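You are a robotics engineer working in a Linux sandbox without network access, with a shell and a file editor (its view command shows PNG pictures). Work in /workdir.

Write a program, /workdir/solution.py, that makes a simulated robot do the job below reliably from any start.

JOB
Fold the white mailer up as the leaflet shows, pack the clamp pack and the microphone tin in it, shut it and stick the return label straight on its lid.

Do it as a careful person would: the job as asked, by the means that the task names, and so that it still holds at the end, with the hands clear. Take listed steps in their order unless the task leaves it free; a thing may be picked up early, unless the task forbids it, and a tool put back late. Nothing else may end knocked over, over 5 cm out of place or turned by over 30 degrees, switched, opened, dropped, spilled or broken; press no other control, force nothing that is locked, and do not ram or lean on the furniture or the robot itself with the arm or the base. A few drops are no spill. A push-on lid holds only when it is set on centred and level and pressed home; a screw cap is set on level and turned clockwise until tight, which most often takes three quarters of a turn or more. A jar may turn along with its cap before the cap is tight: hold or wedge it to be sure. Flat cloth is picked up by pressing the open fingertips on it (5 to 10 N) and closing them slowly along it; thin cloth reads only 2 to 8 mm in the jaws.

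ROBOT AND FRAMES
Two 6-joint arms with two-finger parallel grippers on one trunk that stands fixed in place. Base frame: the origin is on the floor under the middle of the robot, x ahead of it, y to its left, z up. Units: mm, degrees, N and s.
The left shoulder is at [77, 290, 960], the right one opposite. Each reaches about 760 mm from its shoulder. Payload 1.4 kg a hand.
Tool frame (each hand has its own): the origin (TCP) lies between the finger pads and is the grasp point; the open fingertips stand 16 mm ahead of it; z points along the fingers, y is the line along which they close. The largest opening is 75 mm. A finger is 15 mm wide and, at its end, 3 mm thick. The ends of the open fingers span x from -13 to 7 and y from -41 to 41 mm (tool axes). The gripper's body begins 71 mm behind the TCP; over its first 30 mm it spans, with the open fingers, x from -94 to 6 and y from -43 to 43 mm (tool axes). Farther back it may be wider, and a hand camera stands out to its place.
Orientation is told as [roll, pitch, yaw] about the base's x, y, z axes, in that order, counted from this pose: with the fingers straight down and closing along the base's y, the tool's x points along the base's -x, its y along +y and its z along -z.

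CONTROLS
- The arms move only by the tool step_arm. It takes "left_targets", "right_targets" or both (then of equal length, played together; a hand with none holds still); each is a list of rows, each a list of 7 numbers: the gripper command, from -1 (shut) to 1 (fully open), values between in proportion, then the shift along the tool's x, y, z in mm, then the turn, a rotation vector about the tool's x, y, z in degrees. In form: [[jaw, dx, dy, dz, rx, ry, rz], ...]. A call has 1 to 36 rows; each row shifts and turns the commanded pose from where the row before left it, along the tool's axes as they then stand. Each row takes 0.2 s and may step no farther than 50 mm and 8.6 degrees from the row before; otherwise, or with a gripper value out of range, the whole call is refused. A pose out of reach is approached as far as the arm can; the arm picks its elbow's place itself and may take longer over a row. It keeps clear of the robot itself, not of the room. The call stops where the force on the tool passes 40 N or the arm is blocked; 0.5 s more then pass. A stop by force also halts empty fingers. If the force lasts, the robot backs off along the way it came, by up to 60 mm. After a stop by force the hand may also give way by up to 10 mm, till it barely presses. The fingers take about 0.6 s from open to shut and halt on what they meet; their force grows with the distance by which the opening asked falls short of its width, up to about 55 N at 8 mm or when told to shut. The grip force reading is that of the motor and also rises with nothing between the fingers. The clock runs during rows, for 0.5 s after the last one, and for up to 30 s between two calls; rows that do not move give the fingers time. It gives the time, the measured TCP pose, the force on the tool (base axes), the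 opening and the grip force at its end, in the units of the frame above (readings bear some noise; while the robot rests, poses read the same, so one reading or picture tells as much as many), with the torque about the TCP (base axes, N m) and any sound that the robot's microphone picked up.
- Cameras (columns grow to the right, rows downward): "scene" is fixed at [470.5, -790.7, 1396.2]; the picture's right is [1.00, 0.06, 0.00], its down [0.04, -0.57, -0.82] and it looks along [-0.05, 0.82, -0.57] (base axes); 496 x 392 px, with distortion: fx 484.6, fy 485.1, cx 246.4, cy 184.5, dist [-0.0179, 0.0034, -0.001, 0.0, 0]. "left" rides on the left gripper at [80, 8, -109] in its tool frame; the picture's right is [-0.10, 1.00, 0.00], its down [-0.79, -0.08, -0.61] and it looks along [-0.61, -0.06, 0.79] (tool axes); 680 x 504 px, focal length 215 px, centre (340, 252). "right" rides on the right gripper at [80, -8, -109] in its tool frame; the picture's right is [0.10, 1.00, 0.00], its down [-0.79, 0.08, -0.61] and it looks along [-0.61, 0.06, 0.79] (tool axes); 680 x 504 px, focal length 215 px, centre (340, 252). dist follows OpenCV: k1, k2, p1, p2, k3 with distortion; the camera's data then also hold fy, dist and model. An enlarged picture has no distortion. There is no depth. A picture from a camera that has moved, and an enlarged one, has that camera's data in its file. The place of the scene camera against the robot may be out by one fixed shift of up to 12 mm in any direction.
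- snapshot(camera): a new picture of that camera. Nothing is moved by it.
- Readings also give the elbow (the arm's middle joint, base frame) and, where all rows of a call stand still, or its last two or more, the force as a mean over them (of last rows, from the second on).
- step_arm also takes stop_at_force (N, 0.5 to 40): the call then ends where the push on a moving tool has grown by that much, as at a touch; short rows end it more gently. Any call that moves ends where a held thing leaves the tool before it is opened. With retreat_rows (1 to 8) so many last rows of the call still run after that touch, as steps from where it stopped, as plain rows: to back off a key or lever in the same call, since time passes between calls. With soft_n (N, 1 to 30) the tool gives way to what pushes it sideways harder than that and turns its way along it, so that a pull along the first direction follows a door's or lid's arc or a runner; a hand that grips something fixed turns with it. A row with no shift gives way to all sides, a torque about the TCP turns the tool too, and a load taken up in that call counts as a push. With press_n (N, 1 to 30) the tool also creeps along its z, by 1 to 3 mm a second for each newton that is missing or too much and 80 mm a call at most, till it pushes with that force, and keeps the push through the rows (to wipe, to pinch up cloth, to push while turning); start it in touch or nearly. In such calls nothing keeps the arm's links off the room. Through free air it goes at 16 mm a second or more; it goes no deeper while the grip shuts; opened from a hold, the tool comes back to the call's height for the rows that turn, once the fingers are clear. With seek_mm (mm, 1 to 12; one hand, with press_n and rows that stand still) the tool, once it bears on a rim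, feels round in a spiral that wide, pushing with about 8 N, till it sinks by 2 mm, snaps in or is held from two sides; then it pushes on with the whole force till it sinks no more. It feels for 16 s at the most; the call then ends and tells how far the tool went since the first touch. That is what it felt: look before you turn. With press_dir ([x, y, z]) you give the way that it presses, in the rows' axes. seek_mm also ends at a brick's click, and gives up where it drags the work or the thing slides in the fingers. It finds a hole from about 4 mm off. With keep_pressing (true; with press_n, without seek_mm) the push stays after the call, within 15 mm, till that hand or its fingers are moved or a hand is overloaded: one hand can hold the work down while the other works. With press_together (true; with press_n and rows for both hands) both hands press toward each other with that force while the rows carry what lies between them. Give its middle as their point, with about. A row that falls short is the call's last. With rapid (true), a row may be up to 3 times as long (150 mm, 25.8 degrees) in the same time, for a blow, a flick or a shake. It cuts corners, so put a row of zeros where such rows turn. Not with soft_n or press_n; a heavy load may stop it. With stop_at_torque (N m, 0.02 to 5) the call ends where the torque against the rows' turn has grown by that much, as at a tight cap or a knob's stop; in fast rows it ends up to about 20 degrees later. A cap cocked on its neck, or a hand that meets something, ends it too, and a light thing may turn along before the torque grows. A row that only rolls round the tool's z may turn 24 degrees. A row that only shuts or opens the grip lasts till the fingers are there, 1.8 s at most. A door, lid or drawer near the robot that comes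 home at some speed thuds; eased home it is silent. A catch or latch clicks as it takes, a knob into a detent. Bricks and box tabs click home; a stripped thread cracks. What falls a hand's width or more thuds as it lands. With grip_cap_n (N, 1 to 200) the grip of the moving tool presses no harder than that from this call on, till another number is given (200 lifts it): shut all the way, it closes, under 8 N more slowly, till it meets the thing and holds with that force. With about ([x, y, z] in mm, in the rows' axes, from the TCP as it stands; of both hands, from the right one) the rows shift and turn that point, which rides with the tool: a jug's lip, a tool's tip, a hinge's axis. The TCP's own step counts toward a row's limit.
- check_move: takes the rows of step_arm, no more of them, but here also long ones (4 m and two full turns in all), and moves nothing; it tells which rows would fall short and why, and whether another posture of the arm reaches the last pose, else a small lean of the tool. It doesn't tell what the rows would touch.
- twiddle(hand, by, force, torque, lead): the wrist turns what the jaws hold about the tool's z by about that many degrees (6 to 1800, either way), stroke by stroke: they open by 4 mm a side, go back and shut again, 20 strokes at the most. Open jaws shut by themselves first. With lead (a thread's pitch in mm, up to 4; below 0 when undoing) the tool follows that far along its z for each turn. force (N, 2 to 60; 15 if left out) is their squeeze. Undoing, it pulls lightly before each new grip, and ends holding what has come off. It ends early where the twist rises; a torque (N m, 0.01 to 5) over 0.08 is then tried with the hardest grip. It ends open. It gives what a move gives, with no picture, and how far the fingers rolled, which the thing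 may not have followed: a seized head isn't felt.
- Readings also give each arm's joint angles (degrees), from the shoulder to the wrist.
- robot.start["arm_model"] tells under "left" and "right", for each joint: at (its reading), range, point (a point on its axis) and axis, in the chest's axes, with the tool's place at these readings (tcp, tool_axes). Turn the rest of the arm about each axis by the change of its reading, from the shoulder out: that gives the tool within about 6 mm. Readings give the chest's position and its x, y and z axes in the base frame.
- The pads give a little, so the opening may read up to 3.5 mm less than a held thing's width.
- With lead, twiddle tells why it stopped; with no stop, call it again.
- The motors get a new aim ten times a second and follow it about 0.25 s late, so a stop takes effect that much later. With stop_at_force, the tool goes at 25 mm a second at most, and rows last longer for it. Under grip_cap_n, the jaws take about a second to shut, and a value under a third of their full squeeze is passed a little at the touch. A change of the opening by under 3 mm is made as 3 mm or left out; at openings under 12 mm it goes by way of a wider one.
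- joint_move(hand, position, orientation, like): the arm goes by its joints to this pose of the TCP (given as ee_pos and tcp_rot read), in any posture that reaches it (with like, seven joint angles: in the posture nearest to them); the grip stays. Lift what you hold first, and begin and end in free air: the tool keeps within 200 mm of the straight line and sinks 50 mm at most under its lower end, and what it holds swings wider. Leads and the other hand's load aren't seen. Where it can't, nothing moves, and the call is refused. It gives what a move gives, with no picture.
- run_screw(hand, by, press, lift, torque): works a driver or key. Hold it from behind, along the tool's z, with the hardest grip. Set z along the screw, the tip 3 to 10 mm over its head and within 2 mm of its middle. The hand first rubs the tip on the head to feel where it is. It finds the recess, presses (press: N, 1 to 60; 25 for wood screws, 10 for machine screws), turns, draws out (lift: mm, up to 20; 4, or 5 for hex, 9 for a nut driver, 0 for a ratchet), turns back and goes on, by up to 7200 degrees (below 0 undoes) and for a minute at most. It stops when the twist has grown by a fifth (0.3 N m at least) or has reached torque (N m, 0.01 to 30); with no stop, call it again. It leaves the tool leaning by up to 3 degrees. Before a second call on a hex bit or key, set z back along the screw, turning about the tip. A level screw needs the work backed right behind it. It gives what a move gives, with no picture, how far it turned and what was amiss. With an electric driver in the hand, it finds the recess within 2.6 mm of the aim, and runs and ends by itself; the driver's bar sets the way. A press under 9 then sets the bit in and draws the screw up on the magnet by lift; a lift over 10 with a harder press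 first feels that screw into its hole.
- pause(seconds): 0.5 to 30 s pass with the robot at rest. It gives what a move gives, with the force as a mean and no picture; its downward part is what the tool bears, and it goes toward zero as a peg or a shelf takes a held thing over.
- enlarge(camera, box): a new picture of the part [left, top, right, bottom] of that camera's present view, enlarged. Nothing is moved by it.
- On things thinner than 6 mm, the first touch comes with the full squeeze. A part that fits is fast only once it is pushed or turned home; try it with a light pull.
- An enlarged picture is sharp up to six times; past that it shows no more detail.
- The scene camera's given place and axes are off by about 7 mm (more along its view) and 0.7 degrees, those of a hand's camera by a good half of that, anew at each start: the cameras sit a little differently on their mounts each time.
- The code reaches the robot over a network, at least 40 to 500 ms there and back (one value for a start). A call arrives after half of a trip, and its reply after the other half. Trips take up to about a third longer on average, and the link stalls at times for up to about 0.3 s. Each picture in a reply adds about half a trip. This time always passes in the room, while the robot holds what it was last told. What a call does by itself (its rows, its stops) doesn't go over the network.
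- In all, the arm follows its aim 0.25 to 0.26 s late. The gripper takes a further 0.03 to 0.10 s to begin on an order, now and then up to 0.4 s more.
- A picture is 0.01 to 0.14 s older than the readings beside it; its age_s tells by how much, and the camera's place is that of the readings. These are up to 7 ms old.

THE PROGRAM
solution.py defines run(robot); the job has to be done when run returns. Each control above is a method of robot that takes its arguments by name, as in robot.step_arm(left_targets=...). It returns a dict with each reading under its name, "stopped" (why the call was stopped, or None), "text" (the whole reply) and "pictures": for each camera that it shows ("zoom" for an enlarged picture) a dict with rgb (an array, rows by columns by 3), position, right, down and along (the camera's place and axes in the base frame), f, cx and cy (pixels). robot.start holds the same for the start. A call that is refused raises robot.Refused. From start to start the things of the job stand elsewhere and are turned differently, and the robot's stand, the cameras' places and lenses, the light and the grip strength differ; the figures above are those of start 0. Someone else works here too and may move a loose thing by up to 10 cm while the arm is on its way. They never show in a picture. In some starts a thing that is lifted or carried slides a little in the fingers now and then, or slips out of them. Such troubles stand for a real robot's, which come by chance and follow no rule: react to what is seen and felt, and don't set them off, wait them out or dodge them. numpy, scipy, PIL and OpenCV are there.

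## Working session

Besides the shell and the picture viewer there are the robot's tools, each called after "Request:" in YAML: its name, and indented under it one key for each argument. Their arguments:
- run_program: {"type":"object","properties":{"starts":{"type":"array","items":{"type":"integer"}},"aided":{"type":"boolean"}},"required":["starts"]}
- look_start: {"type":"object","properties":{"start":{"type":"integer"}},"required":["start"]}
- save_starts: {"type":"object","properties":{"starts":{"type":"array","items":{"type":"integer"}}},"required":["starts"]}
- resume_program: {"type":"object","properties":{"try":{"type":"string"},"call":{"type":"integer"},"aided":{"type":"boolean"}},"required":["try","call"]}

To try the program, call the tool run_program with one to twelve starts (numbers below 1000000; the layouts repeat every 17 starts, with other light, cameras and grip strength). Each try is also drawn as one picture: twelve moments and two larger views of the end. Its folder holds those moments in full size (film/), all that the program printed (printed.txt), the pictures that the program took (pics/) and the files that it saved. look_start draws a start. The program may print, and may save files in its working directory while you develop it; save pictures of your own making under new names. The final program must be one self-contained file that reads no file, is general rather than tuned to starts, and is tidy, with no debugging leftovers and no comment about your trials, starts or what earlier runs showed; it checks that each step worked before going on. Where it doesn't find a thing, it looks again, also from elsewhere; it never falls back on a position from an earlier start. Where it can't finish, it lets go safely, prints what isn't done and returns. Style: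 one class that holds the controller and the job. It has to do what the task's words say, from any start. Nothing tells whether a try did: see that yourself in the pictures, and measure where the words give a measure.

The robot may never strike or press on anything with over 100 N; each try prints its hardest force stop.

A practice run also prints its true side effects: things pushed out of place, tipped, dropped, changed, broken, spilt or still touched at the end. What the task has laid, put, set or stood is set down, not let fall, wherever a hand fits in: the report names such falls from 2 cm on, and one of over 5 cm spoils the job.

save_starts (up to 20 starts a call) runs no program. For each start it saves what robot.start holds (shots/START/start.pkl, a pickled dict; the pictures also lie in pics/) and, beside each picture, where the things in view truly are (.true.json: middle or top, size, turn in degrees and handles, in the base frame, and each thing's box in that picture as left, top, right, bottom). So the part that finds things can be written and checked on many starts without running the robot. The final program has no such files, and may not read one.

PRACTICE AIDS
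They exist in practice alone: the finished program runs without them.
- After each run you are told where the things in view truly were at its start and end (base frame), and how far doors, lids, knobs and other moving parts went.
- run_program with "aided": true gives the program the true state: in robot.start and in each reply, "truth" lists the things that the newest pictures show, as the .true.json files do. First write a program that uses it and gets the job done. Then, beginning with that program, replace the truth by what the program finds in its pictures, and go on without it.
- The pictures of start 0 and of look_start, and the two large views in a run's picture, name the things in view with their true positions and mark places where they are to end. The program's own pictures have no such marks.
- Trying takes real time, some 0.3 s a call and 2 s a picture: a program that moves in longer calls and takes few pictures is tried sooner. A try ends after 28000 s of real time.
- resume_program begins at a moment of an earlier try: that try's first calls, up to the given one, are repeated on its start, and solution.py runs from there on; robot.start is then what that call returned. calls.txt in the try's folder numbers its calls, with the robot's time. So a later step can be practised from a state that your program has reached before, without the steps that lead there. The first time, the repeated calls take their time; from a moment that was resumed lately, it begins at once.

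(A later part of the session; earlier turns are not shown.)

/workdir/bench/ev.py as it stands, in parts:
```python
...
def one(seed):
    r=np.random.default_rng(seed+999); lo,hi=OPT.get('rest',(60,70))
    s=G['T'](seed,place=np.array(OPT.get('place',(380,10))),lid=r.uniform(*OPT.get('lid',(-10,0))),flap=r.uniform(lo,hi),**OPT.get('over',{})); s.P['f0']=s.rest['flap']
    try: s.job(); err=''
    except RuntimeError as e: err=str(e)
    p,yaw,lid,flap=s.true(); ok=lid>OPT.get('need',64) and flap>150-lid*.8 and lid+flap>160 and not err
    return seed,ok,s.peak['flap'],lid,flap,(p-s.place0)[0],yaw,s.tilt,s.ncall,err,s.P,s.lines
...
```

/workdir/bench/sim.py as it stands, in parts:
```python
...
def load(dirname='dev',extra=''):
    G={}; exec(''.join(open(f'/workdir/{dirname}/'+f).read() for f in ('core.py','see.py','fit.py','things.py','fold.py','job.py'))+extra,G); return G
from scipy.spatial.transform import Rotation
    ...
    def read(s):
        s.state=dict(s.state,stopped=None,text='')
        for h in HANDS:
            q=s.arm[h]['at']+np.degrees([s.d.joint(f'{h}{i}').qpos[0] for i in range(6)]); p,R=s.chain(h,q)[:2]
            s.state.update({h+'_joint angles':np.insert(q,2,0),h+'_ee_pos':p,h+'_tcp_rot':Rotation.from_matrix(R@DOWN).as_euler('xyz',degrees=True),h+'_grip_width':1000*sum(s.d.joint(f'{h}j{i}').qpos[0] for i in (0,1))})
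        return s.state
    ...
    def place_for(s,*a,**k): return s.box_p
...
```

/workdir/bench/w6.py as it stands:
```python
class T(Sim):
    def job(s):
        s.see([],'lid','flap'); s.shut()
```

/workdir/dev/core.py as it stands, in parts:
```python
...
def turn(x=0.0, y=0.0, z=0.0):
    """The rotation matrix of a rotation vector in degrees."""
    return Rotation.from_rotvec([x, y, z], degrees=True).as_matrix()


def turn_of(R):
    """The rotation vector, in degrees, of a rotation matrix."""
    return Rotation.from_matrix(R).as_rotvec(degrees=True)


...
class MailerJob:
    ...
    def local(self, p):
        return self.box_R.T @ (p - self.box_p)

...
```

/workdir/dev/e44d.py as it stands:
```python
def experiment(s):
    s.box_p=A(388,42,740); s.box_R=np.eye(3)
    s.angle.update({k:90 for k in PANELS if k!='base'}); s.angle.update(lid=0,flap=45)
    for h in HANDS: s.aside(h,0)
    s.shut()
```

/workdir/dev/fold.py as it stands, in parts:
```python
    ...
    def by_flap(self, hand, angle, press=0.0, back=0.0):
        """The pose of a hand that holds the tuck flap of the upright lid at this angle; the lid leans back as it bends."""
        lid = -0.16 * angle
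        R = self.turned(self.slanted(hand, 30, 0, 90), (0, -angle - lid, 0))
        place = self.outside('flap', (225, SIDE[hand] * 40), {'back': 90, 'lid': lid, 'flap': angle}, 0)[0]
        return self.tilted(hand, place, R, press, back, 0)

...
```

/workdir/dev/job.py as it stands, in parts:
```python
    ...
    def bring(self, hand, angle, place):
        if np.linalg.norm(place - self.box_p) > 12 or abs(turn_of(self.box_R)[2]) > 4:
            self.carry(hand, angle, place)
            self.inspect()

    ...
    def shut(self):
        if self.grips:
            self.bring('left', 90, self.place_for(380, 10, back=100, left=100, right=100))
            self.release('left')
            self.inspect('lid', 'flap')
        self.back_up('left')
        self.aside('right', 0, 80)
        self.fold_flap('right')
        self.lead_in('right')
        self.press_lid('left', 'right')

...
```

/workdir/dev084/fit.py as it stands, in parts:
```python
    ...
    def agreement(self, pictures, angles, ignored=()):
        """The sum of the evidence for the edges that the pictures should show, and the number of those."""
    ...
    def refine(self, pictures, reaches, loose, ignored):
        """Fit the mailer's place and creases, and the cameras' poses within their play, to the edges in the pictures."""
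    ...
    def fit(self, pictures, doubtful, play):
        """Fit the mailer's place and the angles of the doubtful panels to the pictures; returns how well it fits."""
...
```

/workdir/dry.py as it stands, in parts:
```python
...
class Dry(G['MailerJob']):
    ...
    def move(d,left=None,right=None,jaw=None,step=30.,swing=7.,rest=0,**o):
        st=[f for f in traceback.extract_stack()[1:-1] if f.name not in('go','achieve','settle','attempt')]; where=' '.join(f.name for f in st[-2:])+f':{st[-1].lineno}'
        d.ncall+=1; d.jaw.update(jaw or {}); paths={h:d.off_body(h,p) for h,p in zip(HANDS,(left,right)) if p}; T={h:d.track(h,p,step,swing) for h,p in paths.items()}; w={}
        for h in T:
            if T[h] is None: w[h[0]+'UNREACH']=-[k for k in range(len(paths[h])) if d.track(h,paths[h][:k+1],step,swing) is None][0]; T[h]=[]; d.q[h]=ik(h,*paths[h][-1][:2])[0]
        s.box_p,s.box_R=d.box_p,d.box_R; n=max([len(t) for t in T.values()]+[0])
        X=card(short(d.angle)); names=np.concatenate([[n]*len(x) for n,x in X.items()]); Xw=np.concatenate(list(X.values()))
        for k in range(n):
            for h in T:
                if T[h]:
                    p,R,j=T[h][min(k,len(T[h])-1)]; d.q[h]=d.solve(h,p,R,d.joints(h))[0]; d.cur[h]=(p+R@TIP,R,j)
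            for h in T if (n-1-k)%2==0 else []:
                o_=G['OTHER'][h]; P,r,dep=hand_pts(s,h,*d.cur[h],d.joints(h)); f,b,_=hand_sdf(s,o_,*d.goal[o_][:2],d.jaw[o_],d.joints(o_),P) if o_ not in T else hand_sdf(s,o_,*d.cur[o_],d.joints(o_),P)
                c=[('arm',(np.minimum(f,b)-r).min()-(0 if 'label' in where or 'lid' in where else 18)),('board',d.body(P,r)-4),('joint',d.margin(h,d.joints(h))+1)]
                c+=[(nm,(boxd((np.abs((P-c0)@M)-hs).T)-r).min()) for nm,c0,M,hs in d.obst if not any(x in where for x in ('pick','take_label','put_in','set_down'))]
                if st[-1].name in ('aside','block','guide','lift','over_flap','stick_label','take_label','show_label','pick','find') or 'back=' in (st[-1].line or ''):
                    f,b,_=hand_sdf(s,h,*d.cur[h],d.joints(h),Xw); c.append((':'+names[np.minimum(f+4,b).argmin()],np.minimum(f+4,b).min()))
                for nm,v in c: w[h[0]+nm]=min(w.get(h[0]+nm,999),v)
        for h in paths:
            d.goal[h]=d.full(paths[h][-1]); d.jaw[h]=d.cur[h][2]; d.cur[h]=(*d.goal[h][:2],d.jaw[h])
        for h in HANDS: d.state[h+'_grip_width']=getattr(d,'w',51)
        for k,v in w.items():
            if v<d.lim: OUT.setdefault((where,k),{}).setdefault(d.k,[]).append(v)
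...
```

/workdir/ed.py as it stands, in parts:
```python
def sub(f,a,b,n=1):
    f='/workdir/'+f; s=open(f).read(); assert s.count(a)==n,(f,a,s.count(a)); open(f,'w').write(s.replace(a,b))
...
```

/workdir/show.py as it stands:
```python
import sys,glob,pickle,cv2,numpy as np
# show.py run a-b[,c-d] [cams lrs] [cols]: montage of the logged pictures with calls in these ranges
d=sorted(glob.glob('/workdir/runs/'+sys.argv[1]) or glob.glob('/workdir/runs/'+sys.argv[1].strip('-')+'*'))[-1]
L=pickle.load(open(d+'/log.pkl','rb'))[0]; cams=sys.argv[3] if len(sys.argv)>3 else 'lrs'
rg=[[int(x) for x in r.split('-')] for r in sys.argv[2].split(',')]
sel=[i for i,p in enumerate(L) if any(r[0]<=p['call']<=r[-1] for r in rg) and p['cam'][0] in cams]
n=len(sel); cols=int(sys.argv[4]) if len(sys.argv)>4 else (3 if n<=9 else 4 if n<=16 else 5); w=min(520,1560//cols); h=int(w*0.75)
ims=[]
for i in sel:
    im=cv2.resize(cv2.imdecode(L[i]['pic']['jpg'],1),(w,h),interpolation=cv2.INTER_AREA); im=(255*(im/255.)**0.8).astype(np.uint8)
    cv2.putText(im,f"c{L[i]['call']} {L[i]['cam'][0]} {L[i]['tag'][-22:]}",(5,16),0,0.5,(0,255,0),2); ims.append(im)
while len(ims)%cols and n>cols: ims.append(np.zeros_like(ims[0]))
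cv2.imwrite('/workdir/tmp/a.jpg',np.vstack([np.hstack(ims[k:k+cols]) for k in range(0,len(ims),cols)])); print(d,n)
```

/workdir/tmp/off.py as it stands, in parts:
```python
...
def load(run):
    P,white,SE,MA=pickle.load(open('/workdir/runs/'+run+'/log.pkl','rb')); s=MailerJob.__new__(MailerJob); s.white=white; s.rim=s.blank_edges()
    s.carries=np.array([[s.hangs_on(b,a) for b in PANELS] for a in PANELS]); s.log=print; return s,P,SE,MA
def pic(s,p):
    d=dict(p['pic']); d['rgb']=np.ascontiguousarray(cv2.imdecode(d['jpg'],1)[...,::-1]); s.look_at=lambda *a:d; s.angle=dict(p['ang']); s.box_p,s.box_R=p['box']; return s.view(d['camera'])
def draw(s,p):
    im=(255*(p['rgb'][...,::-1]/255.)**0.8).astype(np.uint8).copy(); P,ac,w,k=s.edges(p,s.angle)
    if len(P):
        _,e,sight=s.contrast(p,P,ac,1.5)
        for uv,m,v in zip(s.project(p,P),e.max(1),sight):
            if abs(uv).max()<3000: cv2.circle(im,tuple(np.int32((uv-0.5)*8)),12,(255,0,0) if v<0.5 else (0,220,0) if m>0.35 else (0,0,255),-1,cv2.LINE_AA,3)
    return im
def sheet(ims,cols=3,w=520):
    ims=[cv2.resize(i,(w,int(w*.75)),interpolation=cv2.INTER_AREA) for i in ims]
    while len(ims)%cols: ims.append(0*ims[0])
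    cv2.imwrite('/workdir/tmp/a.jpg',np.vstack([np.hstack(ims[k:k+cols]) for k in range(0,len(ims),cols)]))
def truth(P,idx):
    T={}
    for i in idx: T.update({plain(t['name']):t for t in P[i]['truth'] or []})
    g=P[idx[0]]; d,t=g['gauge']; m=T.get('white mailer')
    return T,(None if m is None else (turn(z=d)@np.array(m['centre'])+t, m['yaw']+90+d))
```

```bash
cd /workdir/bench; for o in "lid=(20,35) rest=(55,70)" "lid=(20,35) rest=(42,50)" "lid=(35,48) rest=(42,50)" "lid=(-3,1) rest=(42,50)"; do echo "== $o"; python3 ev.py w6.py 40 '[]' $o nb=3 need=0; done; python3 ev.py w6.py 0 '[0]' "lid=(20,35)" "rest=(42,50)" need=0 | cut -c1-110
```

```text
== lid=(20,35) rest=(55,70)
bad 25 ok0 peak 116 lid 75 flap 86 dx 11 yaw 3 tilt 0 n29 the flap does not go into the mailer mu 0.50 M 0.10
bad 29 ok0 peak 110 lid 76 flap 85 dx 7 yaw 3 tilt 0 n28 the flap does not go into the mailer mu 0.43 M 0.12
bad 30 ok0 peak 113 lid 75 flap 86 dx 10 yaw 2 tilt 0 n29 the flap does not go into the mailer mu 0.54 M 0.20
in 35/40, good 35; peak [109. 114. 116. 118.] dx [-6.  1. 15.] tilt 5.0 calls 35.0
== lid=(20,35) rest=(42,50)
bad 32 ok0 peak 100 lid 80 flap 77 dx 20 yaw 1 tilt 0 n29 the flap does not go into the mailer mu 0.50 M 0.19
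in 39/40, good 39; peak [105. 113. 116. 120.] dx [-5.  2. 22.] tilt 4.0 calls 34.0
== lid=(35,48) rest=(42,50)
bad 18 ok0 peak 98 lid 53 flap 50 dx 39 yaw 15 tilt 4 n35  mu 0.64 M 0.23
bad 22 ok0 peak 89 lid 57 flap 89 dx 12 yaw -1 tilt 0 n19 the flap does not go into the mailer mu 0.62 M 0.16
bad 25 ok0 peak 106 lid 55 flap 55 dx 22 yaw 15 tilt 0 n28  mu 0.50 M 0.10
in 31/40, good 31; peak [105. 111. 116. 119.] dx [-4.  4. 26.] tilt 3.0 calls 32.0
== lid=(-3,1) rest=(42,50)
bad 12 ok0 peak 114 lid 75 flap 86 dx 7 yaw 0 tilt 0 n36 the flap does not go into the mailer mu 0.55 M 0.15
bad 22 ok1 peak 131 lid 68 flap 104 dx 4 yaw -4 tilt 0 n46  mu 0.62 M 0.16
bad 32 ok1 peak 129 lid 73 flap 102 dx -1 yaw -1 tilt 1 n43  mu 0.50 M 0.19
in 38/40, good 36; peak [112. 118. 124. 131.] dx [-6.  2.  7.] tilt 4.0 calls 40.0
-- 0 {'mu': 0.78, 'table': 0.29, 'card': 0.31, 'mass': 0.08, 'M': 0.21, 'ratio': 1.12, 'fric': 1.53, 'E': 1.05
block L(61,6,21) d(-4,-1,-7) w55 lid=32 flap=44 box -0,0 y-3 t0
   . R(-18,1,170) d(-1,-1,-8) w53 lid=32 flap=44 box -0,0 y-3 t0
   . R(-19,1,161) d(-3,-1,-9) w53 lid=35 flap=49 box -0,0 y-3 t0
   . R(-21,1,152) d(-2,-1,-10) w53 lid=37 flap=56 box -0,0 y-3 t0
   . R(-24,2,144) d(1,-2,-9) w53 lid=40 flap=61 box -0,0 y-3 t0
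   . R(-25,2,136) d(6,-3,-7) w53 lid=42 flap=68 box -0,0 y-3 t0
   . R(-24,2,129) d(10,-4,-5) w53 lid=42 flap=75 box 0,0 y-3 t0
   . R(-20,2,124) d(14,-5,-5) w53 lid=42 flap=84 box 0,0 y-3 t0
   . R(-17,2,119) d(19,-6,-4) w53 lid=42 flap=92 box 0,0 y-3 t0
   . R(-13,2,120) d(19,-6,-4) w53 lid=40 flap=97 box 0,0 y-3 t0
   . R(-13,2,120) d(16,-7,-5) w45 lid=38 flap=102 box 0,0 y-3 t0
   . R(-14,2,117) d(13,-8,-5) w39 lid=38 flap=106 box 0,0 y-3 t0
pinched R(-14,2,117) d(13,-8,-5) w39 lid=38 flap=106 box 0,0 y-3 t0
lid 36 R(-14,2,117) d(13,-8,-5) w39 lid=38 flap=106 box 0,0 y-3 t0
   . R(-16,2,110) d(6,-8,-5) w36 lid=43 flap=114 box 0,-0 y-3 t0
   . R(-21,2,102) d(1,-8,-6) w36 lid=49 flap=114 box -0,-1 y-3 t0
lid 48 R(-21,2,102) d(1,-8,-6) w36 lid=49 flap=114 box -0,-1 y-3 t0
   . R(-26,1,101) d(-4,-8,-11) w36 lid=51 flap=112 box -1,-1 y-4 t1
lid 52 R(-26,1,101) d(-4,-8,-11) w36 lid=51 flap=112 box -1,-1 y-4 t1
   . R(-30,1,95) d(-6,-9,-16) w36 lid=55 flap=111 box -1,-0 y-4 t1
lid 56 R(-30,1,95) d(-6,-9,-16) w36 lid=55 flap=111 box -1,-0 y-4 t1
   . R(-33,1,86) d(-8,-10,-18) w36 lid=62 flap=109 box -2,0 y-4 t1
lid 60 R(-33,1,86) d(-8,-10,-18) w36 lid=62 flap=109 box -2,0 y-4 t1
   . R(-35,1,79) d(-8,-12,-19) w36 lid=67 flap=108 box -2,0 y-5 t1
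lid 64 R(-35,1,79) d(-8,-12,-19) w36 lid=67 flap=108 box -2,0 y-5 t1
taken L(7,42,82) d(-2,-1,-2) w-0 lid=69 flap=107 box -4,-0 y-4 t1
out R(-61,-22,135) d(-2,-2,2) w45 lid=69 flap=104 box -4,-1 y-4 t1
press L(3,42,60) d(-2,-2,0) w-0 lid=92 flap=88 box -4,1 y-4 t1
press L(3,42,60) d(-1,-3,1) w-0 lid=92 flap=88 box -4,1 y-4 t1
press L(3,42,60) d(-1,-3,1) w-1 lid=92 flap=88 box -4,1 y-4 t1
in 1/1, good 1; peak [114. 114. 114. 114.] dx [-5. -5. -5.] tilt 1.0 calls 35.0
```

```bash
cd /workdir; sed -i -E "s/lid = -0\.[0-9]+ \* angle/lid = -0.14 * angle/; s/\(225, SIDE\[hand\] \* 40\)/(225, SIDE[hand] * 46)/" dev/fold.py
cat > bench/var.sh <<'E'
#!/bin/bash
# var.sh N 'opts' 'a=>b;;c=>d' ... : bench variants of dev code by text substitution
n=$1; o=$2; shift; shift
for v in "$@"; do echo "== $v"; SUBS="$v" python3 ev.py ${W:-w6.py} $n '[]' $o nb=${NB:-0} need=0; done
E
chmod +x bench/var.sh; python3 - <<'E'
from ed import *
sub('bench/sim.py',"""G={}; exec(''.join(open(f'/workdir/{dirname}/'+f).read() for f in ('core.py','see.py','fit.py','things.py','fold.py','job.py'))+extra,G); return G""",
"""src=''.join(open(f'/workdir/{dirname}/'+f).read() for f in ('core.py','see.py','fit.py','things.py','fold.py','job.py'))+extra
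    for ab in filter(None,os.environ.get('SUBS','').split(';;')):
        a,b=ab.split('=>'); assert a in src,a; src=src.replace(a,b)
    G={}; exec(src,G); return G""")
E
cd bench; ./var.sh 60 "lid=(-3,1) rest=(42,50)" "" "start[0] + 4, 3)=>start[0] + 4, 12)" "start[0] + 4, 3)=>start[0] + 4, 22)" "start[0] + 4, 3)=>start[0] + 4, 32)" "start[0] + 4, 3)=>start[0] + 4, 22);;lid - 17=>lid - 24" "start[0] + 4, 3)=>start[0] + 4, 22);;lid - 17=>lid - 30"  "start[0] + 4, 3)=>start[0] + 4, 22);;lid - 17=>lid - 10"
```

```text
== 
in 57/60, good 54; peak [112. 118. 124. 133.] dx [-6.  1.  7.] tilt 5.0 calls 40.0
== start[0] + 4, 3)=>start[0] + 4, 12)
in 59/60, good 58; peak [109. 115. 121. 133.] dx [-7.  2. 16.] tilt 3.0 calls 37.0
== start[0] + 4, 3)=>start[0] + 4, 22)
in 57/60, good 57; peak [106. 113. 116. 119.] dx [-7.  2. 19.] tilt 3.0 calls 35.0
== start[0] + 4, 3)=>start[0] + 4, 32)
in 57/60, good 57; peak [106. 114. 116. 118.] dx [-5.  3. 21.] tilt 2.0 calls 33.0
== start[0] + 4, 3)=>start[0] + 4, 22);;lid - 17=>lid - 24
in 57/60, good 57; peak [111. 115. 118. 119.] dx [-6.  1. 15.] tilt 3.0 calls 35.0
== start[0] + 4, 3)=>start[0] + 4, 22);;lid - 17=>lid - 30
in 57/60, good 57; peak [111. 115. 118. 121.] dx [-9. -1. 17.] tilt 1.0 calls 34.0
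== start[0] + 4, 3)=>start[0] + 4, 22);;lid - 17=>lid - 10
in 55/60, good 55; peak [105. 109. 113. 116.] dx [-3.  6. 19.] tilt 4.0 calls 35.0
```

```bash
cd /workdir; sed -i "s/start\[0\] + 4, 3)/start[0] + 4, 20)/; s/lid - 17/lid - 24/g" dev/fold.py; cd bench; python3 ev.py w6.py 60 '[]' "lid=(-3,1)" "rest=(42,50)" need=0 nb=5 | tee /tmp/o.txt; k=$(grep -m1 '^bad' /tmp/o.txt | cut -d' ' -f2); python3 ev.py w6.py 0 "[$k]" "lid=(-3,1)" "rest=(42,50)" need=0 | grep -v '^lid' | cut -c1-110
```

```text
bad 29 ok0 peak 113 lid 75 flap 86 dx 5 yaw 3 tilt 0 n29 the flap does not go into the mailer mu 0.43 M 0.12
bad 44 ok0 peak 108 lid 66 flap 89 dx 6 yaw -0 tilt 0 n25 the flap does not go into the mailer mu 0.47 M 0.12
in 58/60, good 58; peak [110. 116. 118. 124.] dx [-7.  1. 19.] tilt 3.0 calls 36.0
-- 29 {'mu': 0.43, 'table': 0.33, 'card': 0.46, 'mass': 0.1, 'M': 0.12, 'ratio': 0.86, 'fric': 1.27, 'E': 0.98
block L(62,5,22) d(-4,-0,-7) w55 lid=0 flap=45 box -0,0 y1 t0
   . R(49,-1,189) d(-1,1,-1) w53 lid=2 flap=48 box -0,0 y1 t0
   . R(40,-1,179) d(-2,0,2) w53 lid=6 flap=55 box -0,0 y1 t0
   . R(32,-1,174) d(-3,0,1) w53 lid=10 flap=59 box 0,-0 y1 t0
   . R(25,-1,167) d(-4,-0,-1) w53 lid=13 flap=65 box 0,-0 y1 t0
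   . R(17,-1,159) d(-2,-0,-2) w53 lid=17 flap=71 box 0,-0 y1 t0
   . R(12,-1,151) d(1,-1,-4) w53 lid=20 flap=77 box -0,-0 y1 t0
   . R(10,-1,147) d(3,-1,-11) w53 lid=22 flap=81 box -0,-0 y1 t0
   . R(4,-1,136) d(8,-3,-14) w53 lid=27 flap=89 box 2,1 y1 t0
   . R(2,-1,130) d(14,-3,-11) w53 lid=29 flap=94 box 2,0 y1 t0
   . R(5,-2,131) d(12,-4,-11) w45 lid=26 flap=102 box 2,0 y1 t0
   . R(4,-2,130) d(10,-4,-10) w38 lid=25 flap=106 box 3,-0 y2 t0
pinched R(4,-2,130) d(10,-4,-10) w38 lid=25 flap=106 box 3,-0 y2 t0
   . R(-4,-2,120) d(9,-4,-4) w38 lid=34 flap=111 box 3,-0 y2 t0
   . R(-10,-2,115) d(7,-4,-1) w38 lid=39 flap=109 box 3,-0 y2 t0
   . R(-13,-2,114) d(1,-4,-1) w36 lid=41 flap=112 box 3,-0 y2 t0
   . R(-21,-2,106) d(-1,-4,-1) w36 lid=49 flap=108 box 3,-0 y2 t0
   . R(-30,-2,99) d(1,-4,1) w35 lid=57 flap=97 box 3,-1 y2 t0
   . R(-33,-2,95) d(2,-3,1) w32 lid=61 flap=97 box 3,-0 y2 t0
   . R(-37,-1,91) d(3,-4,-1) w30 lid=65 flap=95 box 3,-0 y2 t0
   . R(-40,-1,86) d(5,-5,-6) w27 lid=69 flap=92 box 3,-0 y2 t0
   . R(-44,-0,78) d(6,-8,-9) w25 lid=75 flap=86 box 5,1 y3 t0
bad 29 ok0 peak 113 lid 75 flap 86 dx 5 yaw 3 tilt 0 n29 the flap does not go into the mailer mu 0.43 M 0.12
in 0/1, good 0;
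```

```bash
cd /workdir; python3 - <<'E'
from ed import *
sub('dev/job.py',"            self.bring('left', 90, self.place_for(380, 10, back=100, left=100, right=100))\n","")
E
sed -i "s/('aside','block',/('aside','back_up',/" dry.py; sed -i "s/place',(380,10)/place',(388,42)/" bench/ev.py; python3 dry.py 0,2,10,13 8 dev/e44d.py; cat dev/e44.py; python3 mk.py dev/e44.py 084_start137:507
```

```text
shut back_up:1225 l:Lo 0:6 2:6 10:6 13:6
shut back_up:1226 l:Lo 0:-5 2:-5 10:-5 13:-5
fold_flap guide:315 r:flap 0:-6 2:-6 10:-6 13:-6
fold_flap guide:315 r:lid 0:8 2:8 10:8 13:8
lead_in guide:315 r:lid 0:2 2:2 10:2 13:2
lead_in guide:315 r:flap 0:-0 2:-0 10:-0 13:-0
press_lid lift:899 l:Lo 0:-1 2:-1 10:-1 13:-1
press_lid lift:899 l:lid 0:-0 2:-0 10:-0 13:-0
def experiment(s):
    s.attempt(s.shut)
    s.inspect('lid','flap'); s.say('> lid')
```

Request:
resume_program:
  try: "084_start137"
  call: 507
  aided: true

```text
start 137: the program ran to its end; ended at 1013 s after 58 calls; force stops 0; side effects: none; picture: runs/091_start137/film.png
truly, at the start (base frame, mm): white mailer middle [376.0, 15.0, 741.0], turned -129.0 degrees; clamp pack middle [419.0, 340.0, 752.0], turned 113.0 degrees; white mailer inside top [379.0, 12.0, 743.0], turned -129.0 degrees; microphone tin middle [328.0, 309.0, 752.0], turned 109.0 degrees; return label middle [354.0, -299.0, 815.0], turned -92.0 degrees; white mailer right outer wall middle [305.0, -72.0, 741.0], turned to -0.0 degrees (shut 90.0, open 0.0); white mailer right front ear middle [250.0, -15.0, 741.0], turned to -0.0 degrees (shut 90.0, open 0.0); white mailer right wall top middle [285.0, -97.0, 741.0], turned to -0.0 degrees (shut 90.0, open 0.0); white mailer right inner wall middle [266.0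, -121.0, 741.0], turned to -0.0 degrees (shut 90.0, open 0.0); white mailer left front ear middle [379.0, 144.0, 741.0], turned to -0.0 degrees (shut 90.0, open 0.0); white mailer right back ear middle [372.0, -114.0, 741.0], turned to 0.0 degrees (shut 90.0, open 0.0); white mailer front wall middle [314.0, 65.0, 741.0], turned to 0.0 degrees (shut 90.0, open 0.0); loan tray middle [373.0, 324.0, 744.0], turned 109.0 degrees; white mailer back wall middle [438.0, -36.0, 741.0], turned to -0.0 degrees (shut 90.0, open 0.0); white mailer left outer wall middle [446.0, 102.0, 741.0], turned to -0.0 degrees (shut 90.0, open 0.0); white mailer left wall top middle [466.0, 127.0, 741.0], turned to -0.0 degrees (shut 90.0, open 0.0)
truly, at the end (base frame, mm): white mailer middle [384.0, 66.0, 741.0], turned -81.0 degrees; clamp pack middle [382.0, 41.0, 751.0], turned 97.0 degrees; white mailer inside top [388.0, 67.0, 743.0], turned -81.0 degrees; microphone tin middle [384.0, 94.0, 751.0], turned 111.0 degrees; return label middle [354.0, -299.0, 815.0], turned -92.0 degrees; white mailer right lid wing middle [393.0, -5.0, 814.0], turned to 92.2 degrees (shut 90.0, open 0.0); white mailer right wall top middle [396.0, -13.0, 799.0], turned to 81.2 degrees (shut 90.0, open 0.0); loan tray middle [373.0, 324.0, 744.0], turned 109.0 degrees; white mailer left lid wing middle [370.0, 136.0, 814.0], turned to 91.6 degrees (shut 90.0, open 0.0); white mailer left wall top middle [371.0, 145.0, 799.0], turned to 82.9 degrees (shut 90.0, open 0.0); white mailer right front ear middle [368.0, -18.0, 768.0], turned to 89.5 degrees (shut 90.0, open 0.0); white mailer right outer wall middle [397.0, -16.0, 770.0], turned to 89.6 degrees (shut 90.0, open 0.0); white mailer right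 inner wall middle [396.0, -9.0, 772.0], turned to 98.0 degrees (shut 90.0, open 0.0); white mailer right back ear middle [424.0, -9.0, 768.0], turned to 89.5 degrees (shut 90.0, open 0.0); white mailer left outer wall middle [370.0, 148.0, 770.0], turned to 89.6 degrees (shut 90.0, open 0.0); label feeder middle [395.0, -301.0, 777.0], turned -92.0 degrees
truly, parts that move: white mailer right outer wall turns from 90 (shut) to 0 (open) degrees: -0 at the start, -0 to 89.6 on the way, 89.6 at the end; white mailer right front ear turns from 90 (shut) to 0 (open) degrees: -0 at the start, -0 to 89.5 on the way, 89.5 at the end; white mailer right wall top turns from 90 (shut) to 0 (open) degrees: -0 at the start, -0 to 81.2 on the way, 81.2 at the end; white mailer right inner wall turns from 90 (shut) to 0 (open) degrees: -0 at the start, -0 to 98 on the way, 98 at the end; white mailer left front ear turns from 90 (shut) to 0 (open) degrees: -0 at the start, -0 to 89.5 on the way, 89.5 at the end; white mailer right back ear turns from 90 (shut) to 0 (open) degrees: 0 at the start, 0 to 89.5 on the way, 89.5 at the end; white mailer front wall turns from 90 (shut) to 0 (open) degrees: 0 at the start, 0 to 90.8 on the way, 90.8 at the end; white mailer back wall turns from 90 (shut) to 0 (open) degrees: -0 at the start, -0 to 91.4 on the way, 91.2 at the end
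```

```bash
cd /workdir; cat > ll.sh <<'E'
#!/bin/bash
# ll.sh RUN_startK [from-regex]: compact shut log
sed -n "/${2:-.}/,\$p" runs/$1*/lines.txt | sed -E 's/ F=[0-9]+ B=[0-9]+//; s/ (LFe|RFe|LBe|RBe|Lo|Ro|Lt|Rt|Li|Ri|Lw|Rw|B|F)=-?[0-9]+//g; /^ *[0-9]+    \. /s/ (lid|flap)=.*//' | cut -c1-${3:-150}
E
chmod +x ll.sh; ./ll.sh 091
```

```text
517   see q0.33 moved 4 err 2,-1,-0 lid=-1 flap=44
521 block L(63,7,20) d(-1,-1,-7) r(-0,0,0) F(-2,1,10) w56 lid=-1 |box 2,-1,1 y-0 t0
527   see q0.30 moved 3 err -2,-2,0 
528    . R(55,0,188) d(1,-0,0) r(0,-0,-0) F(1,1,1) w53
529    . R(49,-1,179) d(-4,1,3) r(0,0,0) F(6,3,1) w53
530    . R(39,-1,175) d(-6,1,2) r(-0,1,0) F(5,2,1) w53
531    . R(30,-0,169) d(-7,1,0) r(-0,1,1) F(5,1,2) w53
532    . R(23,-0,162) d(-8,1,-3) r(-0,1,0) F(4,1,2) w53
533    . R(15,-0,152) d(-5,1,-5) r(-0,1,1) F(3,-0,3) w53
534    . R(13,-0,148) d(-4,1,-12) r(-0,1,0) F(1,-1,4) w53
535    . R(8,4,138) d(1,-2,-16) r(-2,0,0) F(1,0,5) w53
536    . R(8,2,133) d(5,-4,-16) r(-1,-1,0) F(-1,-1,5) w53
537    . R(7,2,133) d(6,-5,-17) r(-1,-1,0) F(-1,-0,5) w45
538    . R(4,2,131) d(7,-6,-16) r(-1,-1,0) F(-2,-1,4) w38
538 pinched R(4,2,131) d(7,-6,-16) r(-1,-1,0) F(-2,-1,4) w38 lid=29 flap=97 |box 3,1,1 y0 t0
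539   see q0.24 moved 6 err -2,-2,-0 lid=29/29 flap=97/97
539 lid 20 R(-0,-2,131) d(7,-6,-16) r(-2,-1,0) F(-2,-1,4) w38 lid=29 flap=97 |box -2,-2,1 y-0 t0
540    . R(-6,1,116) d(12,-7,-6) r(-2,-3,-1) F(0,2,3) w38
541    . R(-7,1,117) d(11,-8,-6) r(-2,-3,-1) F(1,2,4) w38
   poor fit 0.18
543   see q0.18 moved 6 err 5,-4,-6 lid=47/41 flap=109/104
543 lid 32 R(-4,-3,117) d(10,-9,-6) r(-2,-3,-1) F(1,2,4) w38 lid=41 flap=104 |box 5,-4,1 y-6 t0
544    . R(-13,1,111) d(10,-8,-3) r(-2,-2,-1) F(1,2,3) w36
545    . R(-19,1,103) d(9,-9,-1) r(-2,-2,-1) F(-1,2,2) w36
546   see q0.27 moved 7 err 1,-6,-1 lid=60/53 flap=103/105
546 lid 44 R(-20,-6,103) d(9,-9,-1) r(-2,-2,-1) F(-1,2,2) w36 lid=53 flap=105 |box 1,-6,1 y-1 t0
547    . R(-21,-0,101) d(5,-9,-3) r(-2,-1,-1) F(1,1,2) w32
548   see q0.28 moved 9 err 0,-8,-1 lid=63/55 flap=106/108
548 lid 48 R(-23,-9,101) d(5,-9,-3) r(-2,-1,-1) F(1,1,2) w32 lid=55 flap=108 |box 0,-8,1 y-1 t0
549    . R(-23,-0,97) d(-0,-8,-6) r(-2,0,-1) F(1,1,1) w28
550   see q0.21 moved 12 err -5,-8,6 lid=66/58 flap=108/116
550 lid 52 R(-31,-11,97) d(0,-8,-6) r(-2,-0,-1) F(1,1,1) w28 lid=58 flap=116 |box -5,-8,1 y6 t0
552 taken L(9,45,81) d(-2,-3,-0) r(-1,1,0) F(-1,1,3) w0 lid=58 flap=115 |box -4,-8,1 y6 t0
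553 out R(-48,-39,158) d(2,1,8) r(1,-1,0) F(-0,-1,-3) w45 lid=58 flap=68 |box -1,-8,1 y7 t0
554 press L(2,44,63) d(-1,-2,-2) r(-1,0,0) F(1,-0,6) w0 lid=84 flap=60 |box -1,-8,1 y7 t0
555 press L(2,45,62) d(-0,-3,-1) r(-1,0,0) F(1,1,8) w0 lid=84 flap=58 |box -1,-8,1 y7 t0
556 press L(1,45,61) d(-0,-3,-0) r(-1,0,0) F(-1,0,14) w0 lid=86 flap=51 |box -1,-8,1 y7 t0
565   see q0.39 moved 12 err 0,0,-1 lid=51/50 flap=54/54
565 > lid @391,47,6 lid=50 flap=54 |box 0,0,1 y-1 t0
```

```bash
cd /workdir; cat tmp/off.py; cat tmp/bench.py; python3 show.py 091_start137 539-550 r 3
```

```text
# offline helpers for logs since 081
import sys,glob
exec(''.join(open('/workdir/dev/'+f).read() for f in ('core.py','see.py','fit.py','things.py','fold.py','job.py','devtools.py'))+'\nMARK=""\n')
def load(run):
    P,white,SE,MA=pickle.load(open('/workdir/runs/'+run+'/log.pkl','rb')); s=MailerJob.__new__(MailerJob); s.white=white; s.rim=s.blank_edges()
    s.carries=np.array([[s.hangs_on(b,a) for b in PANELS] for a in PANELS]); s.log=print; return s,P,SE,MA
def pic(s,p):
    d=dict(p['pic']); d['rgb']=np.ascontiguousarray(cv2.imdecode(d['jpg'],1)[...,::-1]); s.look_at=lambda *a:d; s.angle=dict(p['ang']); s.box_p,s.box_R=p['box']; return s.view(d['camera'])
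def draw(s,p):
    im=(255*(p['rgb'][...,::-1]/255.)**0.8).astype(np.uint8).copy(); P,ac,w,k=s.edges(p,s.angle)
    if len(P):
        _,e,sight=s.contrast(p,P,ac,1.5)
        for uv,m,v in zip(s.project(p,P),e.max(1),sight):
            if abs(uv).max()<3000: cv2.circle(im,tuple(np.int32((uv-0.5)*8)),12,(255,0,0) if v<0.5 else (0,220,0) if m>0.35 else (0,0,255),-1,cv2.LINE_AA,3)
    return im
def sheet(ims,cols=3,w=520):
    ims=[cv2.resize(i,(w,int(w*.75)),interpolation=cv2.INTER_AREA) for i in ims]
    while len(ims)%cols: ims.append(0*ims[0])
    cv2.imwrite('/workdir/tmp/a.jpg',np.vstack([np.hstack(ims[k:k+cols]) for k in range(0,len(ims),cols)]))
def truth(P,idx):
    T={}
    for i in idx: T.update({plain(t['name']):t for t in P[i]['truth'] or []})
    g=P[idx[0]]; d,t=g['gauge']; m=T.get('white mailer')
    return T,(None if m is None else (turn(z=d)@np.array(m['centre'])+t, m['yaw']+90+d))
# bench.py 'runs glob' 'old=>new;;old=>new' ... : refit the logged views with variants of the code
import os; os.environ['OMP_NUM_THREADS']=os.environ['OPENBLAS_NUM_THREADS']='1'
import sys,glob,multiprocessing as mp
base=open('/workdir/tmp/off.py').read()
src=''.join(open('/workdir/dev/'+f).read() for f in ('core.py','see.py','fit.py','things.py','fold.py','job.py','devtools.py'))+'\nMARK=""\n'
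def one(a):
    run,var=a; t=src
    for r in filter(None,var.split(';;')):
        o,n=r.split('=>'); assert o in t,o; t=t.replace(o,n)
    G={}; exec(t,G); exec(base.split('\n',3)[3],G); G['cv2'].setNumThreads(1); np=G['np']
    s,P,SE,MA=G['load'](run); out=[]
    for k,e in enumerate(SE):
        if e['pics'][-1]>=len(P) or P[e['pics'][0]]['gauge'] is None: continue
        T,m=G['truth'](P,e['pics'])
        if m is None or m[0][2]<700 or (e['ang']['back']<60 and k%3): continue
        if np.linalg.norm(m[0][:2]-e['box'][0][:2])>20: continue
        ps=[G['pic'](s,P[i]) for i in e['pics']]; s.box_p,s.box_R=e['box']; s.angle=dict(e['ang']); q=s.fit(ps,e['doubt'],e.get('play',180))
        d=s.local(m[0]); out.append((run,P[e['pics'][-1]]['call'],e['ang']['back']>60,q,d[0],d[1],(m[1]-G['turn_of'](s.box_R)[2]+90)%180-90,[(G['SHORT'][k],round(s.angle[k]),round(T[k]['now'])) for k in e['doubt'] if k in T]))
    return out
if __name__=='__main__':
    import numpy as np
    runs=[os.path.basename(d) for g in sys.argv[1].split(',') for d in sorted(glob.glob('/workdir/runs/'+g))]
    for var in sys.argv[2:]:
        with mp.Pool(2) as p: R=sum(p.map(one,[(r,var) for r in runs],1),[])
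        print('VAR',var[:100])
        for up in (0,1):
            X=np.array([r[3:7] for r in R if r[2]==up]); A=[abs(a-b) for r in R if r[2]==up for _,a,b in r[7]]
            print('  up' if up else '  flat',len(X),'q %.2f p10 %.2f'%(X[:,0].mean(),np.percentile(X[:,0],10)),'rms',np.sqrt((X[:,1:]**2).mean(0)).round(2),'max',np.abs(X[:,1:]).max(0).round(1),'ang med %.1f >8: %d/%d'%(np.median(A),sum(a>8 for a in A),len(A)))
        if os.environ.get('V'):
            for r in R:
                if max(abs(r[4]),abs(r[5]))>4.5 or any(abs(a-b)>8 for _,a,b in r[7]): print('   ',r[0],r[1],'%.2f %.0f %.0f %.0f'%r[3:7],r[7])
/workdir/runs/091_start137 6
```

View /workdir/tmp/a.jpg

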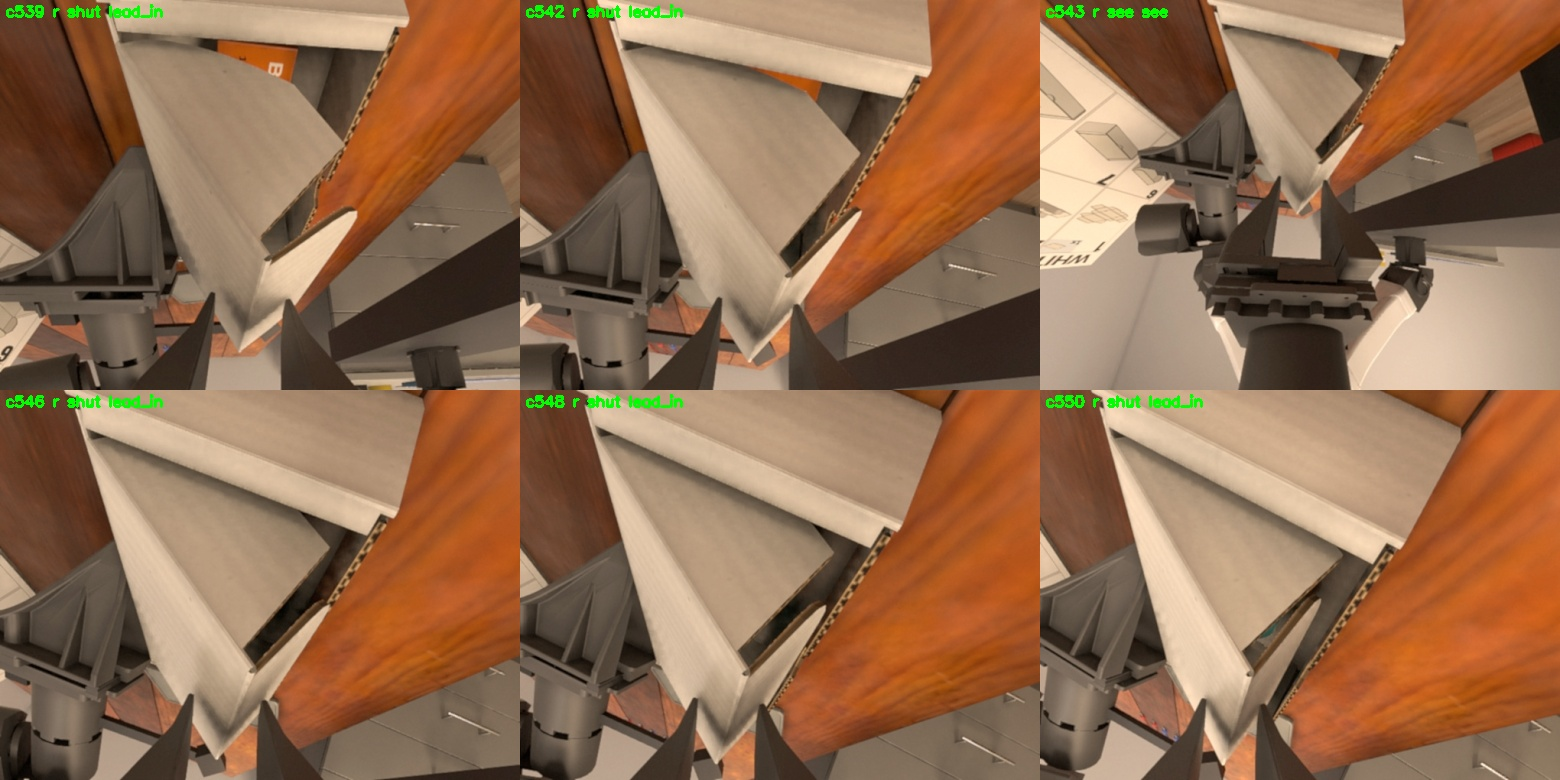

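```bash
cd /workdir; cat > tmp/t1.py <<'E'
exec(open('/workdir/tmp/off.py').read())
s,P,SE,MA=load(sys.argv[1]); ims=[]
for e in SE:
    if e['play']>30: continue
    T,m=truth(P,e['pics']); p0=pic(s,P[e['pics'][0]]); o=f"{P[e['pics'][0]]['call']} true {T['lid']['now']:.0f} {T['flap']['now']:.0f} prior {e['ang']['lid']:.0f} {e['ang']['flap']:.0f}"
    for mode in (0,1,2):
        p=dict(p0); s.box_p,s.box_R=e['box']; s.angle=dict(e['ang'])
        if mode==0: q=s.fit([p],e['doubt'],21)
        else:
            if mode==1: s.box_p=np.r_[m[0][:2],740]; s.box_R=turn(z=(m[1]+90)%180-90); s.angle.update(lid=T['lid']['now'],flap=T['flap']['now'])
            s.refine([p],(5,3,2,2) if mode==1 else (12,8,5,3,2,2),e['doubt'],()); t,c=s.agreement([p],s.angle); q=t/max(c,30)
        d=s.local(m[0]); o+=f" | q{q:.2f} {s.angle['lid']:.0f} {s.angle['flap']:.0f} b{d[0]:.0f},{d[1]:.0f},{(m[1]-turn_of(s.box_R)[2]+90)%180-90:.0f} c{(p['p']-p0['p']).round()}"
        if mode<2: ims.append(draw(s,p))
    print(o)
sheet(ims[-6:],2,700)
E
python3 tmp/t1.py 091_start137
```

```text
539 true 29 97 prior 20 110 | q0.24 29 97 b-2,-2,-0 c[-0. -0.  1.] | q0.23 29 97 b-2,-2,-0 c[-0. -0.  1.] | q0.11 19 98 b-2,2,0 c[-0.  0. -1.]
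542 true 41 104 prior 41 97 | q0.18 47 112 b6,-4,-7 c[ 0. -0. -1.] | q0.30 42 103 b-2,-1,0 c[-0. -0.  1.] | q0.30 42 103 b-2,-1,0 c[-0. -0.  1.]
546 true 53 105 prior 59 109 | q0.20 61 129 b2,-8,-2 c[-0. -0. -1.] | q0.32 55 104 b-2,-1,0 c[-0. -0.  1.] | q0.33 55 104 b-2,-1,0 c[-0. -0.  1.]
548 true 55 108 prior 64 103 | q0.21 69 105 b1,-10,-0 c[-0. -0. -0.] | q0.27 56 109 b2,-1,-0 c[ 0. -0. -1.] | q0.37 57 108 b-2,-0,-0 c[-0. -0.  0.]
550 true 58 116 prior 67 106 | q0.21 65 109 b-5,-8,6 c[-0. -0.  1.] | q0.18 56 118 b0,-3,1 c[ 0. -0.  1.] | q0.34 60 115 b-0,-2,1 c[-0. -0.  1.]
```

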